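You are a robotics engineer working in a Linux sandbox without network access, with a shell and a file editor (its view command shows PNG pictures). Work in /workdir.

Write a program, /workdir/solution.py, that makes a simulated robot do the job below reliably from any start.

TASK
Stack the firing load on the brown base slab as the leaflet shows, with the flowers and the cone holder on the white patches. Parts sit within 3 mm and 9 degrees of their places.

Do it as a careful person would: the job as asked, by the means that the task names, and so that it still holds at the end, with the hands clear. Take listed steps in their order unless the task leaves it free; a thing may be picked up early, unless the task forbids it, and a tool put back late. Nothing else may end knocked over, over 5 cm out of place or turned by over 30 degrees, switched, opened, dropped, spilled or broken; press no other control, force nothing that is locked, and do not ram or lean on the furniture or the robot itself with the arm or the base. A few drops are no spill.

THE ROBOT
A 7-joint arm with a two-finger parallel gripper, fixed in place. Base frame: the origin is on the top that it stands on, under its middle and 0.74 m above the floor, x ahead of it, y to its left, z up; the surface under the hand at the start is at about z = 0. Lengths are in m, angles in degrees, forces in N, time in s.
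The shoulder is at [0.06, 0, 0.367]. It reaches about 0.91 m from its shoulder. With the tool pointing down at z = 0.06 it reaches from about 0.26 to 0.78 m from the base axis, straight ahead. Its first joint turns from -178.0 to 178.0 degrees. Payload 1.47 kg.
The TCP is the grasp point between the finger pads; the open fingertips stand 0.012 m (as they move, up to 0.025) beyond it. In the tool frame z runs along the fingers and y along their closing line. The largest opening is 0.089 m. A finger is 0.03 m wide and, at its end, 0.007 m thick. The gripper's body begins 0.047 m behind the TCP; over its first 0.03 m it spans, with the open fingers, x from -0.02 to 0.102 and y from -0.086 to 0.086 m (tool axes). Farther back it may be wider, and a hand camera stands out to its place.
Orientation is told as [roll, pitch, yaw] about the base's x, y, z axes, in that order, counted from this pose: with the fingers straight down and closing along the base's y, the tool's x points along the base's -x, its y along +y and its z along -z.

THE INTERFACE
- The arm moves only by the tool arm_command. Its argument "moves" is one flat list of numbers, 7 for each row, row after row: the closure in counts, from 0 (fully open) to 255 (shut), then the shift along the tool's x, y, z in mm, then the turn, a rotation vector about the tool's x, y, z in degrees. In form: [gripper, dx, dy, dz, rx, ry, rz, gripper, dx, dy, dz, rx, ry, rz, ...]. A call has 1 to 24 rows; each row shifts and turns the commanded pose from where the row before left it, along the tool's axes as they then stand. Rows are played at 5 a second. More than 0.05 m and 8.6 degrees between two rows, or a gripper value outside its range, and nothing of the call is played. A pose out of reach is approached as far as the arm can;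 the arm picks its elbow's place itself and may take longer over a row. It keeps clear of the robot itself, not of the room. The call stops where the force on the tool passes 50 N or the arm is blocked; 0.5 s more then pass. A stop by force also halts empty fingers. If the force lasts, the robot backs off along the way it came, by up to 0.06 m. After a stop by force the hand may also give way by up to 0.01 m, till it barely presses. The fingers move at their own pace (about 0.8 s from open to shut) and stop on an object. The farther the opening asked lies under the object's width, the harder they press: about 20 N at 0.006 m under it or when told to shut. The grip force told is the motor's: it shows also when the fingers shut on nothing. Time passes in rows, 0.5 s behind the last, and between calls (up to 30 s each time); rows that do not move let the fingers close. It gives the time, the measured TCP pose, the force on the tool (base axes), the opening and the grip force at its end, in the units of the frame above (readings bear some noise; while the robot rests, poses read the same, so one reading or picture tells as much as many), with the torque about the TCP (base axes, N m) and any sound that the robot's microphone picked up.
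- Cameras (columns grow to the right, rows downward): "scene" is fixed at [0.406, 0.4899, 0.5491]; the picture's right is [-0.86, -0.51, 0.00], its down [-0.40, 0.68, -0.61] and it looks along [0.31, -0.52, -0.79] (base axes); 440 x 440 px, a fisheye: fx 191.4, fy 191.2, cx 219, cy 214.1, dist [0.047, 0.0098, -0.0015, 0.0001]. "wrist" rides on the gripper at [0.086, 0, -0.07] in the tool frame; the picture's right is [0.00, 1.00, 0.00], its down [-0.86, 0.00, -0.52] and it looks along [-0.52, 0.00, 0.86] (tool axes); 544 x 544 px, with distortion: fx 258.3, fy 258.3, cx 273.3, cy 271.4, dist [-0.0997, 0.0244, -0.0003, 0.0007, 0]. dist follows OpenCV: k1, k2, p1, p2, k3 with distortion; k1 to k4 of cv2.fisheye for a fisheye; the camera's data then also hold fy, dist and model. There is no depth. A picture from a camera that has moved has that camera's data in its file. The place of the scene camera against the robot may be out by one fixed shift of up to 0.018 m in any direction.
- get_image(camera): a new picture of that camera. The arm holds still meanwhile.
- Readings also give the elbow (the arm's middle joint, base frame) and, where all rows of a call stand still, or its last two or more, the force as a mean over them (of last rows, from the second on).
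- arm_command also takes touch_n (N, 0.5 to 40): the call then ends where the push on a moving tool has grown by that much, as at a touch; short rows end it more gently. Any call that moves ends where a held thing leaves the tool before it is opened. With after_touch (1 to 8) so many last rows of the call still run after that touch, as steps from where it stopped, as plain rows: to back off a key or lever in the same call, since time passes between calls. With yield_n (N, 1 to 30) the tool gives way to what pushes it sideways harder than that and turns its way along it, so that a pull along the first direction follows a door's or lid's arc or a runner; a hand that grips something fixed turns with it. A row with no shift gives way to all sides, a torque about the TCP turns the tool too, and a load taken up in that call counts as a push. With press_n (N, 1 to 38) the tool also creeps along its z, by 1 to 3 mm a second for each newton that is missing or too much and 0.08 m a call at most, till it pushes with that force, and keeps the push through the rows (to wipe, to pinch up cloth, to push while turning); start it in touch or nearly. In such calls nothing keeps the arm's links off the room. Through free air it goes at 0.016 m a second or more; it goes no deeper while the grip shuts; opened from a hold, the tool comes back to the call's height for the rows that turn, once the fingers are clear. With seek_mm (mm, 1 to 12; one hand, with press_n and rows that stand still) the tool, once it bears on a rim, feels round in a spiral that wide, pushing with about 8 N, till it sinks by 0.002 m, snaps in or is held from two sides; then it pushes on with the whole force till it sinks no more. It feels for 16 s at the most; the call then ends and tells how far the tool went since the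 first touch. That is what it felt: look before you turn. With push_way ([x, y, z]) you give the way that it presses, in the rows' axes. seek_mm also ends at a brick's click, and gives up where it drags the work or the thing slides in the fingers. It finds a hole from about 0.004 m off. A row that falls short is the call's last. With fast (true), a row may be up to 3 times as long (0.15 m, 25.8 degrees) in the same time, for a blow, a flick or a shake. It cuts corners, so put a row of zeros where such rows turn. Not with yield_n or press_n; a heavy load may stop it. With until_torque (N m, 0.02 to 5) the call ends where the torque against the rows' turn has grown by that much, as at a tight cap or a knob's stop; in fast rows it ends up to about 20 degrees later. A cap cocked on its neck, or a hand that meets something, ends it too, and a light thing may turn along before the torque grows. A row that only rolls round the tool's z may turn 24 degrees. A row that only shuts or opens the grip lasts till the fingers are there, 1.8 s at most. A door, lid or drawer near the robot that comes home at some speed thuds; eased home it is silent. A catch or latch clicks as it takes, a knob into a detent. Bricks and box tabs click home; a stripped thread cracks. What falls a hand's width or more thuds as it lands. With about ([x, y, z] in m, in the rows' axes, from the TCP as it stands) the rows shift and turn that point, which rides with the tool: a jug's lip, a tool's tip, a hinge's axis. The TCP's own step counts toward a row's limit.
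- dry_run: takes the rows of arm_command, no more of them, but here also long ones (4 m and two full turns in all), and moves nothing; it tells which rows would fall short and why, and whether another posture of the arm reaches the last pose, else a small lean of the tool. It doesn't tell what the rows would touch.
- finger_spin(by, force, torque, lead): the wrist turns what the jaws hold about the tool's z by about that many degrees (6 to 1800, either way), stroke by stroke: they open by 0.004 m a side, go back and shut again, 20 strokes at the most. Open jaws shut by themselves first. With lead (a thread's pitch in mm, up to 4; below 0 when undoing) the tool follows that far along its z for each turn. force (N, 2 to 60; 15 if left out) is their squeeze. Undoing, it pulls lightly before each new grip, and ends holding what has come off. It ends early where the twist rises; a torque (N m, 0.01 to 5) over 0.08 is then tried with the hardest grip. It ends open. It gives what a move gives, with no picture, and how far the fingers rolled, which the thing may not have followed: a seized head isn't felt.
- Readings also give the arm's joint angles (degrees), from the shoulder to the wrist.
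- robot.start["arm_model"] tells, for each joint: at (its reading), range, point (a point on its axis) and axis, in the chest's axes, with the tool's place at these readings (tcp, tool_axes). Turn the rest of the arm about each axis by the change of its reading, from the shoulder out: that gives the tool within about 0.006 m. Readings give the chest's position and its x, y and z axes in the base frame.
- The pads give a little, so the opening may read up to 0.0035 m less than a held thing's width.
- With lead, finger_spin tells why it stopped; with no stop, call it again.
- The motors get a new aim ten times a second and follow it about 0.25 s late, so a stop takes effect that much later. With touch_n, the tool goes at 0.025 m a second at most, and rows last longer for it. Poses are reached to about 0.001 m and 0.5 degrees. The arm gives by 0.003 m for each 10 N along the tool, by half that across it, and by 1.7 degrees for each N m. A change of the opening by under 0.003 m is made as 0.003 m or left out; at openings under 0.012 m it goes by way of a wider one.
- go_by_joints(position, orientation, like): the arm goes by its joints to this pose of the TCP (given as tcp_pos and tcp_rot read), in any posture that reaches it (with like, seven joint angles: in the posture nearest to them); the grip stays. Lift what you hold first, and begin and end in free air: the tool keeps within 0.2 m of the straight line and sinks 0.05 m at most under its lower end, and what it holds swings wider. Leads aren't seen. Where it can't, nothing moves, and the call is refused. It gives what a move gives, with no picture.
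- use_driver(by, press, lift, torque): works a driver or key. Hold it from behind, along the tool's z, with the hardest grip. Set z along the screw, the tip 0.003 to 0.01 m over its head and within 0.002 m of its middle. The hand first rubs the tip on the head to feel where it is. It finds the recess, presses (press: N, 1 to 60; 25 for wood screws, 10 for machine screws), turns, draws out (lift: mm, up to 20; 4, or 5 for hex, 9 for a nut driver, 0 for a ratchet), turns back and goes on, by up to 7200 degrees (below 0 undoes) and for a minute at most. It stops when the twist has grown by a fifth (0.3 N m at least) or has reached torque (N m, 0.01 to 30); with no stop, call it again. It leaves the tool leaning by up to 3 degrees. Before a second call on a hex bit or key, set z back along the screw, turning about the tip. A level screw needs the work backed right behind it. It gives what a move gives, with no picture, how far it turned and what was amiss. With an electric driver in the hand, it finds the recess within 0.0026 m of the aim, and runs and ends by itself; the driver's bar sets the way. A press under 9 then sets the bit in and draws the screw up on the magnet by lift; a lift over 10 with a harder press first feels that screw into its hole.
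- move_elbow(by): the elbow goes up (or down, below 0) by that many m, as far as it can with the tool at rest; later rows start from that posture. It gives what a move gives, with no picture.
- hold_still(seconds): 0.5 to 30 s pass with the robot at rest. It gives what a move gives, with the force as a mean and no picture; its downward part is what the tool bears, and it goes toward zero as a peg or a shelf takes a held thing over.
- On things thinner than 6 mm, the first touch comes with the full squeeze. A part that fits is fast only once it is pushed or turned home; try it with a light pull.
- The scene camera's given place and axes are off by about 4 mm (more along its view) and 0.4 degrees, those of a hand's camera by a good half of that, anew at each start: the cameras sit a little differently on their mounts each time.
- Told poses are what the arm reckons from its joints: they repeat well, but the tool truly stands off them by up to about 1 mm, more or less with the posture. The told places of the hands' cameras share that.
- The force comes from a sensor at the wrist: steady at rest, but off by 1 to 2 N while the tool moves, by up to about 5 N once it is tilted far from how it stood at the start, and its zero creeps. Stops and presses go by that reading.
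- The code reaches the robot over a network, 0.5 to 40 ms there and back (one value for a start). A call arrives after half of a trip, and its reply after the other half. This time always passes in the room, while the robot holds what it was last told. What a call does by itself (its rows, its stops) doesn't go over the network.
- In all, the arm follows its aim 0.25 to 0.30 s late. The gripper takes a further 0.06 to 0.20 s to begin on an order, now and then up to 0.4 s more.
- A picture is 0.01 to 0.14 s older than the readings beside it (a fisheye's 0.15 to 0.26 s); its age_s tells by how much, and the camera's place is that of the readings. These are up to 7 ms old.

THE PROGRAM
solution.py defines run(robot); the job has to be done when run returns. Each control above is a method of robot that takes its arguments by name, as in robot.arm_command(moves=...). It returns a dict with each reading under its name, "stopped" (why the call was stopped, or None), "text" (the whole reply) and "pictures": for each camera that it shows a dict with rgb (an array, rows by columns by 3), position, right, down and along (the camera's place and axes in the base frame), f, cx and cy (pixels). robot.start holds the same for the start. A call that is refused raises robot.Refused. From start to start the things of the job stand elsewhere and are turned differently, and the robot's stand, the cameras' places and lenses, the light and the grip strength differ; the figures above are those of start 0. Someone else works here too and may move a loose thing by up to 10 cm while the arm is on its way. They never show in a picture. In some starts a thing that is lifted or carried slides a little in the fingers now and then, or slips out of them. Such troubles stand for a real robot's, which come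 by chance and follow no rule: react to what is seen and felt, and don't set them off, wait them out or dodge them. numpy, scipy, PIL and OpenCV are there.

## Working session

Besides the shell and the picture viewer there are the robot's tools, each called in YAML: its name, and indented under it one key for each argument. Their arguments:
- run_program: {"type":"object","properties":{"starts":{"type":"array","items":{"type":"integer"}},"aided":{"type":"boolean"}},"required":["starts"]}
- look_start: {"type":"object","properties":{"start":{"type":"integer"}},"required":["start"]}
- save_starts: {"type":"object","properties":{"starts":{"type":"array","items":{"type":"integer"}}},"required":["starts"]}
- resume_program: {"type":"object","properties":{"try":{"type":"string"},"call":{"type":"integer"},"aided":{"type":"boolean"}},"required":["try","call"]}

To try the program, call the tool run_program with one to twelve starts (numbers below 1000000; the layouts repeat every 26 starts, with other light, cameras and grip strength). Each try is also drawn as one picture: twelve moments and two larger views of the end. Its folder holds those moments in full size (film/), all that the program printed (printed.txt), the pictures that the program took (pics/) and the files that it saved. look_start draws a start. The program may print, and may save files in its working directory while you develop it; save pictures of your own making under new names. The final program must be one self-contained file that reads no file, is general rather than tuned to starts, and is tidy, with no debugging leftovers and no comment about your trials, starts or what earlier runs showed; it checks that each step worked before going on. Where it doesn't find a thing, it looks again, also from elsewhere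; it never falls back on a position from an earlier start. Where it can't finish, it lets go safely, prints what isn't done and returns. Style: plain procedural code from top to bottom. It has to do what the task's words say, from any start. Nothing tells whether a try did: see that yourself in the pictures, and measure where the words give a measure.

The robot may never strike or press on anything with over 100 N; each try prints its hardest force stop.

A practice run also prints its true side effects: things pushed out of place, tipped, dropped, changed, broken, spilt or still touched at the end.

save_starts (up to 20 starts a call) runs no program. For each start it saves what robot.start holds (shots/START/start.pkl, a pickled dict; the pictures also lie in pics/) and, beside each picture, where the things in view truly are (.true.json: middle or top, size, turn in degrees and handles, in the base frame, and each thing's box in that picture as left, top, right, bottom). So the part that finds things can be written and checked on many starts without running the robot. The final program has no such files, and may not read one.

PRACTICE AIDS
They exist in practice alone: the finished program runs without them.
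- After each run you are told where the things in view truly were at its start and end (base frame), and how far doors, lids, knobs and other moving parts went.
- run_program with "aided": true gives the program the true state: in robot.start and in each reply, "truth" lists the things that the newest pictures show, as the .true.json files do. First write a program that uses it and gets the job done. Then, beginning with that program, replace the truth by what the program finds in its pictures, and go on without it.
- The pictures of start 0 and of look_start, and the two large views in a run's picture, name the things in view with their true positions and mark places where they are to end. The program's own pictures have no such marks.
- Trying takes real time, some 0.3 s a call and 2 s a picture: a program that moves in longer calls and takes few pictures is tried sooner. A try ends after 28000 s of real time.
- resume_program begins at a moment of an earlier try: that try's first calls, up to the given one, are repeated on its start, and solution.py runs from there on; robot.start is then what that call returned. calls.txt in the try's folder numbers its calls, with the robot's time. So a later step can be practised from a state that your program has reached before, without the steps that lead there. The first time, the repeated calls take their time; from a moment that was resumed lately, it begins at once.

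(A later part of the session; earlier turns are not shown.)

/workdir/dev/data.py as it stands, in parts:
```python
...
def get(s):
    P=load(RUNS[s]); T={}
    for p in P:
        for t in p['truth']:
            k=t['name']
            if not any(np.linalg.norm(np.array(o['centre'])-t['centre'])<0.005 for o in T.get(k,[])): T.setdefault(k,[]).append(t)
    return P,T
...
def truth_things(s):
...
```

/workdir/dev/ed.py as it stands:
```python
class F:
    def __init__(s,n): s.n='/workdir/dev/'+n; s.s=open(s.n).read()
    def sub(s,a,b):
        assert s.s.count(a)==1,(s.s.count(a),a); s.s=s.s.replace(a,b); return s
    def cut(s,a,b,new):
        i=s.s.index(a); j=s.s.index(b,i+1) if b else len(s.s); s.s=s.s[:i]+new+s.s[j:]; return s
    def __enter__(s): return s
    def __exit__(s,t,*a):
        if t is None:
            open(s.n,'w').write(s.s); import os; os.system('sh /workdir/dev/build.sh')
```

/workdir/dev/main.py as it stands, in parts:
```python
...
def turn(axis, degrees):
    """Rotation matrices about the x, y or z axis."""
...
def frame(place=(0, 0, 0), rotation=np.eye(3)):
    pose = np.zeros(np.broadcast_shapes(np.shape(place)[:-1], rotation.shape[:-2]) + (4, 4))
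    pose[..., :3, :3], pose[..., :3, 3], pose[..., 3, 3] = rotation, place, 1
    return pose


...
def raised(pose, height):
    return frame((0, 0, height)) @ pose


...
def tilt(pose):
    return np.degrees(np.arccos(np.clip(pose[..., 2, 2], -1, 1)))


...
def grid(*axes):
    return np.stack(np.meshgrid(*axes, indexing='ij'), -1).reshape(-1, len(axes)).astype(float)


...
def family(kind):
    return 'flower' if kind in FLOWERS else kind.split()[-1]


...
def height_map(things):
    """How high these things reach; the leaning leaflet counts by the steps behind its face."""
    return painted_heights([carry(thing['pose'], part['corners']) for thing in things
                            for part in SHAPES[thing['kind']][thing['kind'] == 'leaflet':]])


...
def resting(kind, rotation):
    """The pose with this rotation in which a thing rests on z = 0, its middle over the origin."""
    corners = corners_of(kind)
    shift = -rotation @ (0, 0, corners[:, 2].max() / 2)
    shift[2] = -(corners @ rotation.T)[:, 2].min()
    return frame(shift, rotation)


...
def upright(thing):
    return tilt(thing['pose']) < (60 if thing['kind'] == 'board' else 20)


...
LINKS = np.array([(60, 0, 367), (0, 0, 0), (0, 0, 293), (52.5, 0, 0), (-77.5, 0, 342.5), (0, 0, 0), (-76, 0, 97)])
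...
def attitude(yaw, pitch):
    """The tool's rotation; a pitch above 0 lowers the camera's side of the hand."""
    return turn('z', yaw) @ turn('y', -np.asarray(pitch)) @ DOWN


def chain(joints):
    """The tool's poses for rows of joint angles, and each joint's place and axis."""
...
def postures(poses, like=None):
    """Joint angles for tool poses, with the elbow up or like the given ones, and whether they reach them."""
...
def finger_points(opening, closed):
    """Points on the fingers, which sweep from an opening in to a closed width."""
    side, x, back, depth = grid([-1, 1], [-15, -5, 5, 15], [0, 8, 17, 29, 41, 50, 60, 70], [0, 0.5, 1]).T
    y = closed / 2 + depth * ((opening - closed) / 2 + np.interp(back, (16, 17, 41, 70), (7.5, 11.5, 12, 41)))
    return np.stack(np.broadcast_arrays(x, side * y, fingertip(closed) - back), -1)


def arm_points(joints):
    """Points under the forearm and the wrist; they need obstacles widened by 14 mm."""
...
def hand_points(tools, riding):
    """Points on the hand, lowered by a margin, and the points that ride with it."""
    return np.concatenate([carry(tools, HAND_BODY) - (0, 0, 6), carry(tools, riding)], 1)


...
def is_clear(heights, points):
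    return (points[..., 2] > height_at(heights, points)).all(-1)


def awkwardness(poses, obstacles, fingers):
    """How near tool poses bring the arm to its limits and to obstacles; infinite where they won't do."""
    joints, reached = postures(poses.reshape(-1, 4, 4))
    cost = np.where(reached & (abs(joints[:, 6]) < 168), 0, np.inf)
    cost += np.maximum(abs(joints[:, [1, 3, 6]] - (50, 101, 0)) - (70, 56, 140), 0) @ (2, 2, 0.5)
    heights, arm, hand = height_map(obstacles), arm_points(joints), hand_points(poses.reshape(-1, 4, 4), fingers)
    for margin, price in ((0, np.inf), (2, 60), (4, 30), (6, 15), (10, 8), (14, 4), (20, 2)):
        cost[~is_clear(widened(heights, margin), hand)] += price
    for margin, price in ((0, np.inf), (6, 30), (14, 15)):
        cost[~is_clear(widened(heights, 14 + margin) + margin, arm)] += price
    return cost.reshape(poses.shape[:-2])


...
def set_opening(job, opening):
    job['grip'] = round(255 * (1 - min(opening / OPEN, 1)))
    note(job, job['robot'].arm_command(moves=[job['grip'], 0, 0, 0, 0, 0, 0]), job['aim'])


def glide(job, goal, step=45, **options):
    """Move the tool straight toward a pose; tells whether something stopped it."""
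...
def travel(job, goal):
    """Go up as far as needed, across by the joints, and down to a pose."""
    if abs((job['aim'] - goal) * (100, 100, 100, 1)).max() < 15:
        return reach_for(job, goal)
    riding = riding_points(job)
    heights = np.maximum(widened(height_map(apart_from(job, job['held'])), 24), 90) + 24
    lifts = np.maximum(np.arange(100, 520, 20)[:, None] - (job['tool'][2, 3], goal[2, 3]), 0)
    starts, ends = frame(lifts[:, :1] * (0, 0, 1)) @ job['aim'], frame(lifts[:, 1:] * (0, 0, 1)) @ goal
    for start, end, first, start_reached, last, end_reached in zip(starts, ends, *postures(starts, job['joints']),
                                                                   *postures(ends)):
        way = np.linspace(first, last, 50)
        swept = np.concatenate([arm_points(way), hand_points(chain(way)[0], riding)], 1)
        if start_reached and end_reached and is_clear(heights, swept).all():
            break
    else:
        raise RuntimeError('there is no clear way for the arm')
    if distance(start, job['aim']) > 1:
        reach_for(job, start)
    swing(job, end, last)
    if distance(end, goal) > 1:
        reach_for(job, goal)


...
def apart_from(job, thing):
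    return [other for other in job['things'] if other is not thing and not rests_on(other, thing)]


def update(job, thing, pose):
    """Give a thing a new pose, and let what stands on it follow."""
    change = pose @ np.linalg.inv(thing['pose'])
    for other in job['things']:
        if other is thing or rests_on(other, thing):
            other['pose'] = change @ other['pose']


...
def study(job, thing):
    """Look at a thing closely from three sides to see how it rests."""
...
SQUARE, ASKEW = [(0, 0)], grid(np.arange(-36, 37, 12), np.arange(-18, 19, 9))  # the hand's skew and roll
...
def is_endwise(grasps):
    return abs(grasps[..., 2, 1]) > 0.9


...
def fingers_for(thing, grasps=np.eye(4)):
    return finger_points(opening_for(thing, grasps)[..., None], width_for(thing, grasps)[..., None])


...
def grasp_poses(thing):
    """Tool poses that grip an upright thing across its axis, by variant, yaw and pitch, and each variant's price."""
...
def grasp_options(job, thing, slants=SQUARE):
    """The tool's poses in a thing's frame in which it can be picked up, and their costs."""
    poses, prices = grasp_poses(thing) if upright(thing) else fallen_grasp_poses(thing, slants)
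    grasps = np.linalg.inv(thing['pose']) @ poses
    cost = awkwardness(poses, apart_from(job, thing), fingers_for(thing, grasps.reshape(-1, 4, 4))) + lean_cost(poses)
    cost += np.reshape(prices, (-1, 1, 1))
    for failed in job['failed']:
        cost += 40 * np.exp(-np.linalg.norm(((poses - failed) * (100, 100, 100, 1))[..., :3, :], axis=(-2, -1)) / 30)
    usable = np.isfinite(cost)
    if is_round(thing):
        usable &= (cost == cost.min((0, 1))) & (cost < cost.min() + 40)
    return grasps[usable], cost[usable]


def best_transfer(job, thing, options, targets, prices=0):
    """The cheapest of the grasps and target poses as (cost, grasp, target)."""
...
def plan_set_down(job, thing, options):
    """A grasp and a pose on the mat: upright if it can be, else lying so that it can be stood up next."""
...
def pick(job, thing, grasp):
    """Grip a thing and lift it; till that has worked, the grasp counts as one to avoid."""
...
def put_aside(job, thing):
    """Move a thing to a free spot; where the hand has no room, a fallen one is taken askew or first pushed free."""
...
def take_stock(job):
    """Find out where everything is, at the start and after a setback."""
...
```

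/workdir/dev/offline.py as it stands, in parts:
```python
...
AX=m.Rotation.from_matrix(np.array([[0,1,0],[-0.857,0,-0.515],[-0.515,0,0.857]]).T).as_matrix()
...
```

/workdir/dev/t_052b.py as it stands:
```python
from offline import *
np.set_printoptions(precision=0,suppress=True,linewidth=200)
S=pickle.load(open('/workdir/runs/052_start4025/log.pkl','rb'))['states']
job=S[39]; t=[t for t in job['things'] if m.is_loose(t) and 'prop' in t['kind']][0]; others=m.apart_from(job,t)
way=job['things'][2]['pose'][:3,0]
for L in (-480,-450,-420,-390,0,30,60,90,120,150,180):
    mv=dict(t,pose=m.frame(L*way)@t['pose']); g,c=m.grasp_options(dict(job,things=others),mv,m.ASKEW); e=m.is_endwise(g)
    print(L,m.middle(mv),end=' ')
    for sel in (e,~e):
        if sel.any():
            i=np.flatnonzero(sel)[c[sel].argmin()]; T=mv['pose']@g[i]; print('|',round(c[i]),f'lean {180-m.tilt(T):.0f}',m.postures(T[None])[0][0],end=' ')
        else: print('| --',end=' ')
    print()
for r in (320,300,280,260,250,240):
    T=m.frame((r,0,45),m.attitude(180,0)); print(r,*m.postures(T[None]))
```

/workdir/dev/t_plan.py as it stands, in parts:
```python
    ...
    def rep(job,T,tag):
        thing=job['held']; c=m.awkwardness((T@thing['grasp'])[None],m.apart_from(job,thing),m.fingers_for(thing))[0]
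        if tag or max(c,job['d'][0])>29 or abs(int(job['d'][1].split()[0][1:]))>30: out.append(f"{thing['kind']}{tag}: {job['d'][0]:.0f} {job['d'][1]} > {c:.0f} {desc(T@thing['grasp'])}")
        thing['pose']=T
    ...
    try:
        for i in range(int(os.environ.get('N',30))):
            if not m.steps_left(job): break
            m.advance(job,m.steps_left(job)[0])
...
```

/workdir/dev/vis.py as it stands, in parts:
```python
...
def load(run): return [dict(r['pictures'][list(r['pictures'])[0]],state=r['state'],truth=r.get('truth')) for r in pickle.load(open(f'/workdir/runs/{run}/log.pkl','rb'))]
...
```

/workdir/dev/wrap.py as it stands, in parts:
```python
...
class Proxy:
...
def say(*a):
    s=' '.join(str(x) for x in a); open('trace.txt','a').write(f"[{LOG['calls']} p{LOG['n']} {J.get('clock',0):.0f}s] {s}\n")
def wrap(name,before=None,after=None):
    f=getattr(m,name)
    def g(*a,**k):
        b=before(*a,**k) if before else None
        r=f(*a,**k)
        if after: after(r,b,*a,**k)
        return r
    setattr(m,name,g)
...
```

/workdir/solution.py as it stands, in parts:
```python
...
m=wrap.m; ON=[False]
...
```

```bash
cd /workdir/dev; cat > t_col.py <<'E'
from offline import *
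np.set_printoptions(precision=0,suppress=True,linewidth=200)
def column(T,top=400):
    Z=np.arange(0,400,20); P=m.frame(np.outer(Z,(0,0,1)))[None]@T[:,None]; q,ok=m.postures(P.reshape(-1,4,4)); q=q.reshape(len(T),-1,7); ok=ok.reshape(len(T),-1)
    use=P[...,2,3]<=top; jump=abs(np.diff(q[...,[0,1,3,4,5]],axis=1)).max(-1)
    return (ok|~use).all(1),(jump*use[:,1:]).max(1),(q[...,3]*use).max(1),q[:,0]
T=[];N=[]
for d in sorted(glob.glob('/workdir/runs/051_*')+glob.glob('/workdir/runs/044_*')):
    for f in sorted(glob.glob(d+'/pics/*wrist.json'))[1:260]:
        p=json.load(open(f)); ax=np.array([p['right'],p['down'],p['along']],float).T
        T.append(m.frame(1000*np.array(p['position']),m.Rotation.from_matrix(ax).as_matrix())@np.linalg.inv(m.frame((86,0,-70),AX))); N.append(d[-4:]+':'+os.path.basename(f)[:3])
T=np.array(T); near=np.hypot(T[:,0,3],T[:,1,3])<520; T=T[near]; N=np.array(N)[near]
ok,jump,q4,q=column(T); W=m.chain(q)[1][:,5]; rh=np.hypot(W[:,0]-60,W[:,1])
print(len(T),'blocked',(~ok).sum(),'jumps',(jump>25).sum(),'min rh low',np.sort(rh[W[:,2]<367])[:8])
for i in np.flatnonzero(~ok|(jump>25)|(q4>167)): print(N[i],ok[i],round(jump[i]),round(q4[i]),q[i],T[i,:3,3],round(180-m.tilt(T[i])),'rh',round(rh[i]),round(W[i,2]))
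rng=np.random.default_rng(0); n=3000
T=m.frame(np.c_[rng.uniform(240,480,n),np.zeros(n),rng.uniform(30,110,n)],m.turn('x',rng.choice([0,0,0,18,-18],n))@m.attitude(rng.uniform(0,360,n),rng.uniform(-66,48,n)))
T=T[m.postures(T)[1]]; ok,jump,q4,q=column(T,300); W=m.chain(q)[1][:,5]; rh=np.hypot(W[:,0]-60,W[:,1]); good=ok&(jump<40)
print('q5 rows; rh cols'); E=[0,160,175,190,210,240,280,330,900]; print(E)
for a,b in zip([0,45,75,90,100,110,130],[45,75,90,100,110,130,181]):
    print(a,*[f"{good[s].mean():.2f}/{s.sum():<4d}" if s.any() else '   -     ' for s in [(abs(q[:,4])>=a)&(abs(q[:,4])<b)&(rh>=c)&(rh<d) for c,d in zip(E,E[1:])]])
print('q5 rows; q4 cols'); E=[0,130,140,150,157,162,166,170,180]; print(E)
for a,b in zip([0,45,75,90,100,110,130],[45,75,90,100,110,130,181]):
    print(a,*[f"{good[s].mean():.2f}/{s.sum():<4d}" if s.any() else '   -     ' for s in [(abs(q[:,4])>=a)&(abs(q[:,4])<b)&(q[:,3]>=c)&(q[:,3]<d) for c,d in zip(E,E[1:])]])
E
time python t_col.py
```

```text
775 blocked 0 jumps 2 min rh low [187. 187. 205. 213. 231. 238. 242. 246.]
2004:517 True 175 157 [ 46.  44.  -8. 155.  36. -64.  19.] [469. 120. 105.] 54 rh 205 193
4016:363 True 6 171 [ 58.  -8.  -0. 171.  22.  27.  34.] [164. 201. 107.] 12 rh 187 362
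4021:568 True 109 171 [ 32.  48.  -2. 156.  22. -74.  13.] [465. 115.  91.] 53 rh 187 180
4026:503 True 11 168 [  29.   10.    2.  158.  139.   38. -170.] [344. 241. 106.] 48 rh 249 328
q5 rows; rh cols
[0, 160, 175, 190, 210, 240, 280, 330, 900]
0 0.00/81   0.49/47   0.59/54   0.76/63   0.77/142  0.94/224  1.00/332  1.00/670 
45 0.00/13   0.00/13   0.34/32   0.90/39   1.00/89   1.00/113  0.99/136  1.00/153 
75 0.00/1    0.00/11   0.00/15   0.28/29   0.97/37   1.00/43   1.00/44   1.00/15  
90 0.00/5    0.00/6    0.00/9    0.00/9    0.52/21   1.00/16   1.00/20   1.00/6   
100 0.00/3    0.00/9    0.00/13   0.00/14   0.48/21   1.00/20   1.00/14      -     
110 0.00/4    0.00/9    0.00/17   0.00/22   0.31/26   0.94/35   1.00/13      -     
130 0.00/3    0.00/5    0.00/6    0.00/14   0.20/5    0.62/13      -         -     
q5 rows; q4 cols
[0, 130, 140, 150, 157, 162, 166, 170, 180]
0 1.00/373  1.00/254  0.99/335  0.87/234  0.69/154  0.71/98   0.62/76   0.43/89  
45 1.00/40   1.00/108  0.99/124  0.99/100  0.93/84   0.89/57   0.72/39   0.25/36  
75 1.00/1    1.00/12   1.00/42   0.97/40   0.96/25   0.74/34   0.12/25   0.00/16  
90    -      1.00/9    1.00/16   0.86/14   0.79/14   0.28/18   0.00/13   0.00/8   
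100    -      1.00/1    1.00/14   1.00/11   0.64/22   0.25/16   0.00/20   0.00/10  
110    -      1.00/1    1.00/11   1.00/29   0.52/21   0.08/24   0.00/24   0.00/16  
130    -         -         -      0.62/8    0.67/6    0.00/10   0.00/13   0.00/9   
real	0m8.774s
user	0m8.635s
sys	0m0.272s
```

```bash
cd /workdir/dev; cat > e6.py <<'E'
from ed import F
with F('p3_arm.py') as f:
    f.cut('def awkwardness(poses, obstacles, fingers):','    for margin, price in ((0, np.inf), (2, 60)','''def folds_too_far(poses, joints):
    """Whether the arm cannot come straight down to tool poses, as the wrist would pass too close to the shoulder."""
    x, y, z = (chain(joints)[1][:, 5] - LINKS[0]).T
    close = (np.hypot(x, y) < 280) & (z < 50)
    if close.any():
        above = frame(grid([0], [0], np.arange(40, 281, 40)))[:, None] @ poses[close]
        close[close] = ~postures(above.reshape(-1, 4, 4))[1].reshape(len(above), -1).all(0)
    return close


def awkwardness(poses, obstacles, fingers):
    """How near tool poses bring the arm to its limits and to obstacles; infinite where they won't do."""
    tools = poses.reshape(-1, 4, 4)
    joints, reached = postures(tools)
    cost = np.where(reached & (abs(joints[:, 6]) < 168), 0, np.inf)
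    cost += np.maximum(abs(joints[:, [1, 3, 6]] - (50, 101, 0)) - (70, 56, 140), 0) @ (2, 2, 0.5)
    heights, arm, hand = height_map(obstacles), arm_points(joints), hand_points(tools, fingers)
''')
    f.sub('''    return cost.reshape(poses.shape[:-2])
''','''    usable = np.isfinite(cost)
    cost[usable] += 200 * folds_too_far(tools[usable], joints[usable])
    return cost.reshape(poses.shape[:-2])
''')
    f.cut('    for start, end, first, start_reached, last, end_reached in zip(','        way = np.linspace(first, last, 50)','''    (firsts, starts_reached), (lasts, ends_reached) = postures(starts, job['joints']), postures(ends)
    reachable = starts_reached & np.logical_and.accumulate(ends_reached)
    for start, end, first, last in zip(starts[reachable], ends[reachable], firsts[reachable], lasts[reachable]):
''')
    f.sub('if start_reached and end_reached and is_clear(heights, swept).all():','if is_clear(heights, swept).all():')
E
PYTHONPATH=. python e6.py; awk 'length > 120' main.py; sed -n '/^def travel/,/^# ---/p' main.py; python t_052b.py; python - <<'E'
import sys; sys.path.insert(0,'/workdir/dev'); import main as m, numpy as np
print(m.awkwardness(m.frame((2000,0,0),m.attitude(0,0))[None],[],m.finger_points(0,0)))
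E
```

```text
def travel(job, goal):
    """Go up as far as needed, across by the joints, and down to a pose."""
    if abs((job['aim'] - goal) * (100, 100, 100, 1)).max() < 15:
        return reach_for(job, goal)
    riding = riding_points(job)
    heights = np.maximum(widened(height_map(apart_from(job, job['held'])), 24), 90) + 24
    lifts = np.maximum(np.arange(100, 520, 20)[:, None] - (job['tool'][2, 3], goal[2, 3]), 0)
    starts, ends = frame(lifts[:, :1] * (0, 0, 1)) @ job['aim'], frame(lifts[:, 1:] * (0, 0, 1)) @ goal
    (firsts, starts_reached), (lasts, ends_reached) = postures(starts, job['joints']), postures(ends)
    reachable = starts_reached & np.logical_and.accumulate(ends_reached)
    for start, end, first, last in zip(starts[reachable], ends[reachable], firsts[reachable], lasts[reachable]):
        way = np.linspace(first, last, 50)
        swept = np.concatenate([arm_points(way), hand_points(chain(way)[0], riding)], 1)
        if is_clear(heights, swept).all():
            break
    else:
        raise RuntimeError('there is no clear way for the arm')
    if distance(start, job['aim']) > 1:
        reach_for(job, start)
    swing(job, end, last)
    if distance(end, goal) > 1:
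        reach_for(job, goal)


# ------------------------------------------------------------------ looking
-480 [ 736. -415.   13.] | -- | 187 lean 43 [-27.  90.  -1.  31. -50.  37.  93.] 
-450 [ 715. -394.   13.] | -- | 158 lean 43 [-26.  77.  -2.  54. -60.  31. 107.] 
-420 [ 694. -373.   13.] | -- | -- 
-390 [ 672. -351.   13.] | 58 lean 12 [-33.  74.   0.  48.  14.  57. -86.] | -- 
0 [396. -77.  13.] | -- | -- 
30 [374. -55.  13.] | -- | -- 
60 [353. -34.  13.] | -- | -- 
90 [332. -13.  13.] | -- | 316 lean 56 [  41.   34.   -2.  166. -120.   63. -137.] 
120 [310.   8.  13.] | 99 lean 6 [-16.  16.   6. 171. -16. -11. -39.] | 266 lean 55 [  34.   33.   -0.  149.  -73.   54. -167.] 
150 [289.  29.  13.] | 23 lean 18 [  8.  14.  -0. 161. -29.  22.  -9.] | 255 lean 18 [  6.  16.   1. 162. 139.  17.  92.] 
180 [268.  50.  13.] | 29 lean 18 [ 14.  13.  -0. 163. -26.  21.  -6.] | 262 lean 22 [  7.  15.   0. 166. 109.  22. 122.] 
320 [[  0.  14.   0. 168.   0.  -3.   0.]] [ True]
300 [[ -0.  13.   0. 172.   0.  -5.   0.]] [ True]
280 [[ -0.  12.   0. 175.   0.  -8.   0.]] [False]
260 [[ -0.  11.   0. 175.   0. -10.   0.]] [False]
250 [[ -0.  10.   0. 175.   0. -11.   0.]] [False]
240 [[ -0.   9.   0. 175.   0. -12.   0.]] [False]
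[inf]
```

```bash
cd /workdir/dev; cat > t_plan_v.py <<'E'
import sys,os,importlib.util
spec=importlib.util.spec_from_file_location('main',os.environ['MAIN']); m=importlib.util.module_from_spec(spec); spec.loader.exec_module(m); sys.modules['main']=m
exec(open('/workdir/dev/t_plan.py').read())
E
L="0 1 2 3 4 5 6 8 9 11 14 17 20 22 25"
(OMP_NUM_THREADS=1 MAIN=/workdir/dev/main.py timeout 560 python t_plan_v.py $L > /tmp/new.txt 2>&1 & OMP_NUM_THREADS=1 MAIN=/workdir/dev/main_v051.py timeout 560 python t_plan_v.py $L > /tmp/old.txt 2>&1; wait); wc -l /tmp/new.txt /tmp/old.txt; diff <(sed -E 's/ [0-9]+s / /' /tmp/old.txt) <(sed -E 's/ [0-9]+s / /' /tmp/new.txt) | cut -c1-400; cut -d' ' -f3 /tmp/old.txt | tr '\n' ' '; echo; cut -d' ' -f3 /tmp/new.txt | tr '\n' ' '; grep -c FAIL /tmp/new.txt
```

```text
0 /tmp/new.txt
0 /tmp/old.txt
0 total

0
```

```bash
cd /workdir/dev; cat > gutter.py <<'E'
# practice only: lays props in the gutter between mat and leaflet, to exercise the recovery
import wrap, numpy as np
m=wrap.m
wrap.wrap('push_along',before=lambda job,t,start,way,length:wrap.say('PUSH',start[:3,3],f'lean {180-m.tilt(start):.0f}',way,length))
def lay(job,kind,x,rng):
    leaf=job['things'][2]['pose']; plans=[]
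    for t in [t for t in job['things'] if t['kind']==kind and m.upright(t)]:
        targets=np.array([leaf@m.frame((x,-16,15))@m.resting(kind,m.turn('z',a)@m.turn('x',90)@m.turn('z',s)) for a in (90,270) for s in range(0,360,15)])
        poses,_=m.grasp_poses(t); g=np.linalg.inv(t['pose'])@poses; c=m.awkwardness(poses,m.apart_from(job,t),m.fingers_for(t))
        keep=(c==c.min((0,1)))&(c<60)&(abs(m.PITCHES)>=36)
        plans.append((t,*m.best_transfer(job,t,(g[keep],c[keep]),targets)))
    t,cost,grasp,target=min(plans,key=lambda p:p[1])
    if not np.isfinite(cost): wrap.say('cannot lay',kind,x); return False
    m.pick(job,t,grasp); m.travel(job,m.raised(target@t['grasp'],40)); m.glide(job,target@t['grasp'],step=6,touch_n=5)
    wrap.say('## LAID',kind,x,round(cost)); job['held']=None; m.set_opening(job,31); job['robot'].hold_still(seconds=1); m.glide(job,m.raised(job['aim'],100)); return True
def stack(job):
    rng=S['rng']
    while True:
        for _ in range(8):
            fallen=[t for t in job['things'] if m.family(t['kind'])=='prop' and not m.upright(t)]
            if not fallen: break
            m.put_aside(job,fallen[0]) if fallen[0].get('studied') else m.study(job,fallen[0])
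        if not S['todo']: raise wrap.Done
        kind=S['todo'].pop()
        if any(lay(job,kind,rng.uniform(-150,160),rng) for _ in range(4)): m.take_stock(job)
S={}
m.stack=stack
def run(robot):
    S.update(rng=np.random.default_rng(int(np.asarray(robot.start['pictures']['wrist']['rgb']).sum())),todo=['tall prop','short prop','tall prop']); wrap.LIMIT[0]=520; wrap.run(robot)
E
python -c "import gutter"; cat > /workdir/solution.py <<'E'
import sys; sys.path.insert(0,'/workdir/dev')
from gutter import run
E
cat > t_lay2.py <<'E'
from offline import *
import gutter; g=gutter.m
g.pick=lambda job,t,gr:t.update(grasp=gr); g.travel=g.glide=g.set_opening=lambda *a,**k:None; gutter.wrap.say=print
class R: hold_still=lambda s,**k:None
for s in (0,4,8,25):
    F,mat=truth_things(s); F.insert(2,F.pop()); job=dict(things=F,mat=mat,failed=[],held=None,robot=R(),aim=np.eye(4))
    for x in (-120,100): gutter.lay(job,'tall prop',x,None)
E
python t_lay2.py
```

```text
cannot lay tall prop -120
cannot lay tall prop 100
cannot lay tall prop -120
cannot lay tall prop 100
cannot lay tall prop -120
cannot lay tall prop 100
cannot lay tall prop -120
cannot lay tall prop 100
```

```bash
cd /workdir/dev; pgrep -af python | head; (OMP_NUM_THREADS=1 MAIN=/workdir/dev/main.py timeout 200 python -u t_plan_v.py 3 14 22 > /tmp/new.txt 2>&1 & OMP_NUM_THREADS=1 MAIN=/workdir/dev/main_v051.py timeout 200 python -u t_plan_v.py 3 14 22 > /tmp/old.txt 2>&1; wait); cut -c1-420 /tmp/old.txt; echo; cut -c1-420 /tmp/new.txt
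```

```text
3 19 30s board: 13 p42 q4 39 > 2 p42 q4 122 | peony ASIDE: 0 p-18 q4 154 > 0 p51 q4 85
14 19 36s board: 73 p48 q4 31 > 2 p48 q4 131
Traceback (most recent call last):
  File "/workdir/dev/t_plan_v.py", line 3, in <module>
    exec(open('/workdir/dev/t_plan.py').read())
    ~~~~^^^^^^^^^^^^^^^^^^^^^^^^^^^^^^^^^^^^^^^
  File "<string>", line 22, in <module>
  File "/workdir/dev/main_v051.py", line 1452, in advance
    put_aside(job, thing)
    ~~~~~~~~~^^^^^^^^^^^^
  File "/workdir/dev/main_v051.py", line 1422, in put_aside
    let_go(job)
    ~~~~~~^^^^^
  File "/workdir/dev/main_v051.py", line 1295, in let_go
    if job['grip'] == 255:
       ~~~^^^^^^^^
KeyError: 'grip'

3 19 33s board: 13 p42 q4 39 > 2 p42 q4 122 | peony ASIDE: 0 p-18 q4 154 > 0 p51 q4 85
14 19 40s board: 73 p48 q4 31 > 2 p48 q4 131
Traceback (most recent call last):
  File "/workdir/dev/t_plan_v.py", line 3, in <module>
    exec(open('/workdir/dev/t_plan.py').read())
    ~~~~^^^^^^^^^^^^^^^^^^^^^^^^^^^^^^^^^^^^^^^
  File "<string>", line 22, in <module>
  File "/workdir/dev/main.py", line 1517, in advance
    put_aside(job, thing)
    ~~~~~~~~~^^^^^^^^^^^^
  File "/workdir/dev/main.py", line 1487, in put_aside
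    let_go(job)
    ~~~~~~^^^^^
  File "/workdir/dev/main.py", line 1357, in let_go
    if job['grip'] == 255:
       ~~~^^^^^^^^
KeyError: 'grip'
```

```bash
cd /workdir/dev; python - <<'E'
s=open('t_plan.py').read()
s=s.replace("    try:\n        for i in range(","""    def lg(job):
        t=job['held']; rep(job,m.plan_set_down(job,t,(t['grasp'][None],np.zeros(1)))[1],' ASKEW'+'-END'*bool(m.is_endwise(t['grasp']) if hasattr(m,'is_endwise') else 0))
    def pa(job,t,start,way,length): out.append(f"{t['kind']} PUSH {length}"); t['pose']=m.frame(length*way)@t['pose']
    m.let_go=lg; m.push_along=pa
    try:
        for i in range(""")
open('t_plan.py','w').write(s)
s=open('gutter.py').read().replace('(x,-16,15)','(x,-17,40)'); open('gutter.py','w').write(s)
E
OMP_NUM_THREADS=1 MAIN=/workdir/dev/main.py nohup python -u t_plan_v.py 22 0 1 2 4 5 6 8 9 11 17 20 25 > /tmp/new.txt 2>&1 &
cd /workdir/dev; OMP_NUM_THREADS=1 timeout 300 python -u t_lay2.py; cut -c1-400 /tmp/new.txt
```

```text
## LAID tall prop -120 39
## LAID tall prop 100 52
## LAID tall prop -120 135
## LAID tall prop 100 40
## LAID tall prop -120 37
## LAID tall prop 100 37
## LAID tall prop -120 36
## LAID tall prop 100 36
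```

run_program:
  starts: [6009,6010,6014,6031]
  aided: true

```text
start 6009: the program ran to its end; ended at 780 s after 430 calls; force stops 0; side effects: none; picture: runs/054_start6009/film.png
truly, at the start (base frame, m): kiln base slab middle [0.612, -0.067, 0.026], turned 135.0 degrees; tall kiln prop middle [0.644, -0.215, 0.056], turned 89.0 degrees; tall kiln prop middle [0.35, 0.046, 0.056], turned 135.0 degrees; tall kiln prop middle [0.322, 0.099, 0.056], turned 94.0 degrees; kiln shelf board middle [0.861, -0.171, 0.029], turned 135.0 degrees; short kiln prop middle [0.564, -0.209, 0.047], turned 122.0 degrees; short kiln prop middle [0.431, 0.126, 0.047], turned -163.0 degrees; short kiln prop middle [0.37, 0.149, 0.047], turned 160.0 degrees; kiln shelf board middle [0.745, -0.288, 0.029], turned 135.0 degrees; unfired rose middle [0.454, 0.318, 0.03], turned 139.0 degrees; unfired dahlia middle [0.476, 0.18, 0.028], turned -39.0 degrees; unfired peony middle [0.259, 0.219, 0.021], turned 93.0 degrees; cone holder middle [0.69, 0.043, 0.02], turned -158.0 degrees; green firing cone middle [0.479, 0.253, 0.041], turned 135.0 degrees; white firing cone middle [0.578, 0.154, 0.041], turned 135.0 degrees; blue firing cone middle [0.529, 0.204, 0.041], turned 135.0 degrees
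truly, at the end (base frame, m): kiln base slab middle [0.612, -0.067, 0.026], turned 135.0 degrees; tall kiln prop middle [0.633, 0.097, 0.056], turned 24.0 degrees; tall kiln prop middle [0.35, 0.046, 0.056], turned 135.0 degrees; tall kiln prop middle [0.322, 0.099, 0.056], turned 94.0 degrees; kiln shelf board middle [0.861, -0.171, 0.029], turned 135.0 degrees; short kiln prop middle [0.549, -0.167, 0.025], turned 40.0 degrees; short kiln prop middle [0.431, 0.126, 0.047], turned -163.0 degrees; short kiln prop middle [0.37, 0.149, 0.047], turned 160.0 degrees; kiln shelf board middle [0.745, -0.288, 0.029], turned 135.0 degrees; unfired rose middle [0.454, 0.318, 0.03], turned 139.0 degrees; unfired dahlia middle [0.476, 0.18, 0.028], turned -39.0 degrees; unfired peony middle [0.259, 0.219, 0.021], turned 93.0 degrees; cone holder middle [0.69, 0.043, 0.02], turned -158.0 degrees; green firing cone middle [0.479, 0.253, 0.041], turned 135.0 degrees; white firing cone middle [0.578, 0.154, 0.041], turned 135.0 degrees; blue firing cone middle [0.529, 0.204, 0.041], turned 135.0 degrees
calls 430 pics 79 1311s {'arm_command': 437, 'go_by_joints': 279, 'hold_still': 87, 'get_image': 57}

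start 6010: the program ran to its end; ended at 916 s after 520 calls; force stops 0; side effects: kiln tall is still touched; picture: runs/054_start6010/film.png
truly, at the start (base frame, m): kiln base slab middle [0.448, -0.341, 0.026], turned 91.0 degrees; tall kiln prop middle [0.57, -0.195, 0.056], turned 166.0 degrees; tall kiln prop middle [0.384, -0.036, 0.056], turned 171.0 degrees; tall kiln prop middle [0.317, 0.063, 0.056], turned 22.0 degrees; kiln shelf board middle [0.556, -0.589, 0.029], turned 91.0 degrees; short kiln prop middle [0.255, -0.074, 0.012], turned 92.0 degrees; short kiln prop middle [0.494, 0.061, 0.047], turned 179.0 degrees; short kiln prop middle [0.455, 0.052, 0.047], turned -3.0 degrees; kiln shelf board middle [0.391, -0.592, 0.029], turned 91.0 degrees; unfired rose middle [0.455, -0.045, 0.03], turned -94.0 degrees; unfired dahlia middle [0.571, 0.042, 0.028], turned -111.0 degrees; unfired peony middle [0.322, -0.4, 0.03], turned 174.0 degrees; cone holder middle [0.569, -0.43, 0.02], turned 60.0 degrees; green firing cone middle [0.575, -0.018, 0.041], turned 91.0 degrees; white firing cone middle [0.578, -0.158, 0.041], turned 91.0 degrees; blue firing cone middle [0.576, -0.088, 0.041], turned 91.0 degrees
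truly, at the end (base frame, m): kiln base slab middle [0.448, -0.341, 0.026], turned 91.0 degrees; tall kiln prop middle [0.57, -0.195, 0.056], turned 166.0 degrees; tall kiln prop middle [0.484, -0.129, 0.058], turned -118.0 degrees; tall kiln prop middle [0.317, 0.063, 0.056], turned 22.0 degrees; kiln shelf board middle [0.556, -0.589, 0.029], turned 91.0 degrees; short kiln prop middle [0.293, -0.638, 0.012], turned -179.0 degrees; kiln shelf board middle [0.391, -0.592, 0.029], turned 91.0 degrees; unfired rose middle [0.455, -0.045, 0.03], turned -94.0 degrees; unfired peony middle [0.322, -0.4, 0.03], turned 174.0 degrees; cone holder middle [0.569, -0.43, 0.02], turned 60.0 degrees; white firing cone middle [0.578, -0.158, 0.041], turned 91.0 degrees; blue firing cone middle [0.576, -0.088, 0.041], turned 91.0 degrees; kiln ware board middle [0.468, -0.34, 0.012], turned 91.0 degrees; firing load leaflet middle [0.177, -0.345, 0.133], turned 91.0 degrees
Setback: the hand did not get where it was sent
calls 521 pics 94 1548s {'arm_command': 460, 'go_by_joints': 325, 'hold_still': 104, 'get_image': 72}

start 6014: the program ran to its end; ended at 678 s after 382 calls; force stops 0; side effects: none; picture: runs/054_start6014/film.png
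truly, at the start (base frame, m): kiln base slab middle [0.48, 0.385, 0.026], turned 180.0 degrees; tall kiln prop middle [0.255, 0.48, 0.056], turned 67.0 degrees; tall kiln prop middle [0.084, 0.302, 0.056], turned -36.0 degrees; tall kiln prop middle [0.209, 0.422, 0.056], turned 90.0 degrees; kiln shelf board middle [0.73, 0.488, 0.029], turned 180.0 degrees; short kiln prop middle [0.606, 0.469, 0.047], turned 20.0 degrees; short kiln prop middle [0.194, 0.309, 0.047], turned -23.0 degrees; short kiln prop middle [0.203, 0.261, 0.047], turned 32.0 degrees; kiln shelf board middle [0.73, 0.323, 0.029], turned 180.0 degrees; unfired rose middle [0.086, 0.545, 0.03], turned 26.0 degrees; unfired dahlia middle [0.082, 0.43, 0.028], turned -131.0 degrees; unfired peony middle [0.328, 0.46, 0.03], turned -34.0 degrees; cone holder middle [0.48, 0.515, 0.02], turned -180.0 degrees; green firing cone middle [0.16, 0.518, 0.041], turned 180.0 degrees; white firing cone middle [0.3, 0.518, 0.041], turned 180.0 degrees; blue firing cone middle [0.23, 0.518, 0.041], turned 180.0 degrees
truly, at the end (base frame, m): kiln base slab middle [0.48, 0.385, 0.026], turned 180.0 degrees; tall kiln prop middle [0.255, 0.48, 0.056], turned 67.0 degrees; tall kiln prop middle [0.084, 0.302, 0.056], turned -36.0 degrees; tall kiln prop middle [0.38, 0.515, 0.056], turned -110.0 degrees; kiln shelf board middle [0.73, 0.488, 0.029], turned 180.0 degrees; short kiln prop middle [0.179, 0.425, 0.047], turned 82.0 degrees; short kiln prop middle [0.194, 0.309, 0.047], turned -23.0 degrees; short kiln prop middle [0.203, 0.261, 0.047], turned 32.0 degrees; kiln shelf board middle [0.73, 0.323, 0.029], turned 180.0 degrees; unfired rose middle [0.086, 0.545, 0.03], turned 26.0 degrees;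 unfired dahlia middle [0.082, 0.43, 0.028], turned -131.0 degrees; unfired peony middle [0.328, 0.46, 0.03], turned -34.0 degrees; cone holder middle [0.48, 0.515, 0.02], turned -180.0 degrees; green firing cone middle [0.16, 0.518, 0.041], turned 180.0 degrees; white firing cone middle [0.3, 0.518, 0.041], turned 180.0 degrees; blue firing cone middle [0.23, 0.518, 0.041], turned 180.0 degrees
calls 382 pics 71 1158s {'arm_command': 341, 'go_by_joints': 268, 'hold_still': 76, 'get_image': 50}

start 6031: the simulator could not run this start; take another
```

```bash
cd /workdir; cut -c1-330 /tmp/new.txt; for s in 6009 6010 6014; do echo "== $s"; grep -v "^\[[0-9]* p[0-9]* [0-9]*s\]   [a-z]* s[01]" runs/054_start$s/trace.txt | grep -v "hand s\|gap \|^chest" | cut -c1-170; done
```

```text
22 19 30s short prop ASKEW: 41 p-24 q4 163 > 0 p-24 q4 142 | short prop ASIDE: 0 p-24 q4 131 > 0 p66 q4 132
0 19 36s 
1 19 37s tall prop ASIDE: 2 p6 q4 55 > 0 p6 q4 109
2 19 35s board: 7 p36 q4 41 > 2 p36 q4 130 | short prop ASIDE: 0 p-30 q4 156 > 0 p-30 q4 103 | short prop ASIDE: 0 p60 q4 144 > 0 p-30 q4 107
4 19 61s short prop ASIDE: 4 p-24 q4 158 > 0 p-24 q4 109 | short prop ASIDE: 0 p48 q4 149 > 0 p-42 q4 82
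5 19 42s short prop ASIDE: 11 p-30 q4 159 > 0 p-30 q4 138 | short prop ASIDE: 0 p-24 q4 132 > 0 p66 q4 133
6 19 31s board: 0 p54 q4 45 > 6 p54 q4 55
8 19 47s tall prop ASIDE: 0 p0 q4 117 > 0 p0 q4 131 | short prop ASIDE: 0 p6 q4 54 > 0 p6 q4 133 | board: 22 p42 q4 34 > 6 p42 q4 119
9 19 106s tall prop ASIDE: 2 p0 q4 99 > 0 p0 q4 131 | short prop ASIDE: 0 p0 q4 105 > 0 p0 q4 125 | board: 12 p42 q4 39 > 2 p42 q4 122
11 19 56s short prop ASIDE: 2 p0 q4 93 > 0 p0 q4 123 | board: 61 p42 q4 36 > 2 p42 q4 114
17 19 42s board: 13 p42 q4 39 > 2 p42 q4 122 | short prop ASIDE: 0 p-24 q4 145 > 0 p66 q4 148
20 19 49s tall prop ASIDE: 0 p0 q4 101 > 0 p0 q4 135 | board: 13 p42 q4 39 > 2 p42 q4 122
25 19 46s short prop ASIDE: 0 p0 q4 55 > 0 p0 q4 85 | tall prop ASIDE: 0 p48 q4 45 > 0 p48 q4 134 | tall prop ASIDE: 0 p-18 q4 108 > 0 p72 q4 140
== 6009
[52 p16 66s] mount [-0.82, -0.43, -1.9, -0.32, 0.17, -0.1]
[52 p16 66s] survey peony L 0.83 19
[52 p16 66s] PICK tall [ 644 -214   56] y68 p-66 
[63 p17 114s]  w24.4
[67 p17 121s] ## LAID tall prop 136.8930895480841 35
[89 p23 145s] survey peony L 0.85, tall prop L 0.69 19
[103 p26 189s] study tall prop s0.78 tilt 90
[103 p26 189s] PUSH [ 462.5 -138.8   39.8] lean 0 [-0.7  0.7  0. ] 150
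[128 p30 236s] study tall prop s0.70 tilt 90
[128 p30 236s] PICK tall [301  17  13] y50 p-6 lying
[138 p31 255s]  w69.9
[138 p31 255s]  SET DOWN [418.3 188.1  24.5] tilt 90
[157 p35 281s] study tall prop s0.91 tilt 90
[157 p35 281s] PICK tall [394 224  25] y-55 p24 lying
[167 p36 295s]  w24.1
[167 p36 295s]  SET DOWN [633.2  96.2  12. ] tilt 0
[176 p37 310s] PICK short [ 565 -209   47] y-242 p-60 
[186 p38 329s]  w24.8
[188 p38 330s] REFUSED go_by_joints it found no way there; nothing moved [  -1.1   33.8   -0.2  108.   -64.9   76.8 -112.4]
[192 p38 340s] ## LAID short prop -63.813590127214226 35
[214 p44 363s] survey short prop L 0.92, peony L 0.87 19
[228 p47 411s] study short prop s0.84 tilt 91
[228 p47 411s] PUSH [ 501.8 -178.6   39.8] lean 0 [ 0.7 -0.7  0. ] 180
[254 p51 477s] study short prop s0.83 tilt 90
[254 p51 477s] PICK short [ 668 -358   13] y-136 p-12 lying
[264 p52 495s]  w52.2
[264 p52 495s]  SET DOWN [410.1 193.5  24.3] tilt 90
[283 p56 520s] study short prop s0.84 tilt 90
[283 p56 520s] PICK short [392 223  25] y-60 p36 lying
[293 p57 534s]  w24.1
[293 p57 534s]  SET DOWN [ 519.8 -129.9   12. ] tilt 0
[295 p57 535s] REFUSED go_by_joints it found no way there; nothing moved [  6.7  32.8  -0.1 106.6 -47.1  77.9 143.6]
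[304 p58 549s] PICK tall [634  97  56] y-185 p-54 
[314 p59 566s]  w24.4
[316 p59 567s] REFUSED go_by_joints it found no way there; nothing moved [   9.8    9.7   -0.   126.9  -62.    83.3 -112.9]
[320 p59 576s] ## LAID tall prop 25.72989524478467 36
[342 p65 599s] survey tall prop L 0.85, peony L 0.84 19
[356 p68 642s] study tall prop s0.79 tilt 91
[356 p68 642s] PUSH [ 431.4 -111.4   39.8] lean 0 [ 0.7 -0.7  0. ] 270
[381 p72 707s] study tall prop s0.80 tilt 90
[381 p72 707s] PICK tall [ 666 -360   13] y-139 p-12 lying
[391 p73 723s]  w69.9
[391 p73 723s]  SET DOWN [411.9 184.3  24.4] tilt 90
[411 p77 751s] study tall prop s0.87 tilt 90
[411 p77 751s] PICK tall [393 224  25] y-64 p36 lying
[421 p78 766s]  w24.1
[421 p78 766s]  SET DOWN [633.2  96.2  12. ] tilt 0
== 6010
[52 p16 62s] mount [0.9, 0.82, 0.47, 0.01, 0.19, -0.24]
[52 p16 62s] survey short prop L 0.74 19
[65 p19 104s] study short prop s0.90 tilt 91
[65 p19 104s] PICK short [254 -74  13] y1 p-12 lying
[69 p19 114s] OUT OF REACH )
joints allow a turn about the tool's z of: [0.0, -360.0]
[71 p19 117s] OUT OF REACH )
joints allow a turn about the tool's z of: [0.0, -360.0]
[75 p20 120s] OUT OF REACH )
joints allow a turn about the tool's z of: [0.0, -360.0]
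[77 p20 122s] OUT OF REACH )
joints allow a turn about the tool's z of: [0.0, -360.0]
[78 p20 124s]   REQ ('hold_still', '', [0.2534, -0.0704, 0.1011], [-0.2, -0.1, 0.5], 0.0384)
[78 p20 124s] ## Setback: the hand did not get where it was sent
[79 p20 125s] OUT OF REACH )
joints allow a turn about the tool's z of: [0.0, -360.0]
[99 p26 148s] survey short prop L 0.72 19
[113 p29 189s] study short prop s0.91 tilt 91
[113 p29 189s] PICK short [255 -74  13] y-191 p24 lying
[123 p30 203s]  w24.3
[123 p30 203s]  SET DOWN [ 561.1 -358.4   24.4] tilt 90
[145 p34 232s] study short prop s0.87 tilt 90
[145 p34 232s] PICK short [ 576 -326   25] y-118 p30 lying
[155 p35 246s]  w24.0
[155 p35 246s]  SET DOWN [ 576.3 -267.6   12. ] tilt 0
[157 p35 248s] REFUSED go_by_joints it found no way there; nothing moved [ -49.2   40.1    0.1   87.9   56.1   83.7 -130.8]
[167 p36 263s] PICK tall [384 -36  56] y-65 p-66 
[177 p37 276s]  w25.0
[179 p37 277s] REFUSED go_by_joints it found no way there; nothing moved [-53.2  57.7  -0.   55.8 -17.8 113.1  46.3]
[183 p37 286s] ## LAID tall prop -79.4494584677033 89
[205 p43 311s] survey dahlia 0.58, tall prop L 0.59 19
[219 p46 356s] study tall prop s0.80 tilt 90
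[219 p46 356s] PUSH [ 284.  -352.4   39.8] lean 0 [ 0. -1.  0.] 210
[244 p50 418s] study tall prop s0.84 tilt 90
[244 p50 418s] PICK tall [ 288 -637   13] y-179 p0 lying
[255 p51 436s]  w70.1
[255 p51 436s]  SET DOWN [533.7 -30.1  24.4] tilt 90
[274 p55 461s] study tall prop s0.89 tilt 90
[274 p55 461s] PICK tall [512 -68  25] y62 p36 lying
[284 p56 477s]  w24.0
[284 p56 477s]  SET DOWN [ 483.9 -129.2   12. ] tilt 0
[286 p56 479s] REFUSED go_by_joints it found no way there; nothing moved [ -5.7  -2.4   0.9 170.4  22.9 -42.9  -5.7]
[288 p56 481s] REFUSED go_by_joints it found no way there; nothing moved [ -5.7  -2.4   0.9 170.4  22.9 -42.9  -5.7]
[297 p57 492s] PICK short [ 577 -267   47] y-106 p-60 
[308 p58 512s]  w25.0
[310 p58 513s] REFUSED go_by_joints it found no way there; nothing moved [-54.6  63.4  -0.   46.4 -14.7 120.5  45.9]
[314 p58 522s] ## LAID short prop -80.86502163626889 146
[353 p70 600s] survey white cone 0.57, short prop L 0.59 19
[367 p73 642s] study short prop s0.82 tilt 90
[367 p73 642s] PUSH [ 284.4 -361.    39.8] lean 0 [ 0. -1.  0.] 210
[392 p77 705s] study short prop s0.80 tilt 90
[392 p77 705s] PICK short [ 293 -636   12] y-179 p0 lying
[402 p78 723s]  w51.8
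[402 p78 723s]   REQ ('arm_command', '', [0.2933, -0.6262, 0.072], [-0.7, 0.0, -0.9], 0.0518)
[405 p78 729s] PICK short [ 294 -636   12] y-179 p0 lying
[414 p79 741s]  w51.8
[414 p79 741s]   REQ ('arm_command', '', [0.2933, -0.6267, 0.0722], [-0.4, 0.0, -0.4], 0.0518)
[417 p79 748s] PICK short [ 293 -636   12] y-180 p-0 lying
[426 p80 760s]  w51.8
[426 p80 760s]   REQ ('arm_command', '', [0.2934, -0.6276, 0.0716], [-0.5, -0.3, -0.4], 0.0518)
[429 p80 766s] PICK short [ 293 -636   12] y-179 p0 lying
[438 p81 777s]  w51.8
[438 p81 777s]   REQ ('arm_command', '', [0.2926, -0.6287, 0.0718], [-0.2, 0.1, -0.4], 0.0518)
[441 p81 784s] PICK short [ 293 -637   12] y-180 p-0 lying
[450 p82 795s]  w51.8
[450 p82 795s]   REQ ('arm_command', '', [0.2924, -0.6284, 0.0717], [-0.3, -0.1, -0.5], 0.0518)
[453 p82 802s] PICK tall [ 485 -129   56] y-210 p-60 
[462 p83 817s]  w24.3
[464 p83 818s] REFUSED go_by_joints it found no way there; nothing moved [ -16.9    5.5    0.   126.4  -45.1   97.5 -109.7]
[465 p83 818s] REFUSED go_by_joints it found no way there; nothing moved [ -5.8  -1.5   0.4 145.6   2.2  27.6 -65.2]
[470 p83 827s] ## LAID tall prop 58.833362785336334 35
[491 p89 850s] survey tall prop L 0.88, short prop L 0.79 19
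[505 p92 893s] study tall prop s0.82 tilt 90
[505 p92 893s] PICK tall [ 289 -283   12] y-179 p6 lying
[515 p93 910s]  w70.1
[515 p93 910s]  SET DOWN [ 522.7 -149.6   24.4] tilt 90
== 6014
[53 p16 68s] mount [-0.38, 0.23, -3.56, -0.13, -0.11, 0.09]
[53 p16 68s] survey  19
[53 p16 68s] PICK tall [210 422  56] y-235 p48 
[63 p17 112s]  w24.8
[67 p17 121s] ## LAID tall prop -120.09746659969973 37
[88 p23 144s] survey tall prop L 0.88 19
[104 p26 191s] study tall prop s0.83 tilt 91
[104 p26 191s] PICK tall [636 222  13] y-90 p6 lying
[114 p27 208s]  w70.0
[114 p27 208s]  SET DOWN [237.6 442.8  24.4] tilt 90
[133 p31 236s] study tall prop s0.88 tilt 90
[133 p31 236s] PICK tall [256 402  24] y-240 p30 lying
[143 p32 252s]  w24.8
[143 p32 252s]  SET DOWN [380.3 515.   12. ] tilt 0
[145 p32 254s] REFUSED go_by_joints it found no way there; nothing moved [  37.6   58.7    0.1   65.3   51.5   91.4 -131.3]
[154 p33 268s] PICK short [607 468  47] y-164 p-60 
[164 p34 287s]  w24.8
[166 p34 289s] REFUSED go_by_joints it found no way there; nothing moved [  56.    26.5   -0.1  115.5  -56.3   83.1 -108.5]
[170 p34 298s] ## LAID short prop 49.902488680729675 35
[192 p40 324s] survey short prop L 0.92 19
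[206 p43 371s] study short prop s0.87 tilt 91
[206 p43 371s] PUSH [529.5 220.7  39.8] lean 0 [-1.  0.  0.] 240
[231 p47 430s] study short prop s0.78 tilt 91
[231 p47 430s] PICK short [225 224  13] y-91 p6 lying
[241 p48 446s]  w51.9
[241 p48 446s]  SET DOWN [484.6 273.7  24.5] tilt 90
[263 p52 474s] study short prop s0.85 tilt 90
[263 p52 474s] PICK short [450 274  25] y-182 p-48 lying
[273 p53 494s]  w23.9
[273 p53 494s]  SET DOWN [180.1 425.4  12. ] tilt 0
[282 p54 508s] PICK tall [381 515  56] y-96 p-66 
[292 p55 525s]  w24.8
[296 p55 535s] ## LAID tall prop 11.685358332339632 35
[317 p61 557s] survey tall prop L 0.92 19
[331 p64 601s] study tall prop s0.85 tilt 91
[331 p64 601s] PICK tall [503 227  13] y-90 p12 lying
[341 p65 617s]  w70.0
[341 p65 617s]  SET DOWN [237.9 443.   24.5] tilt 90
[361 p69 646s] study tall prop s0.87 tilt 90
[361 p69 646s] PICK tall [263 405  25] y-240 p24 lying
[371 p70 663s]  w24.8
[371 p70 663s]  SET DOWN [380.3 515.   12. ] tilt 0
[373 p70 664s] REFUSED go_by_joints it found no way there; nothing moved [  36.    59.1    0.2   68.2   57.3   92.2 -132.7]
```

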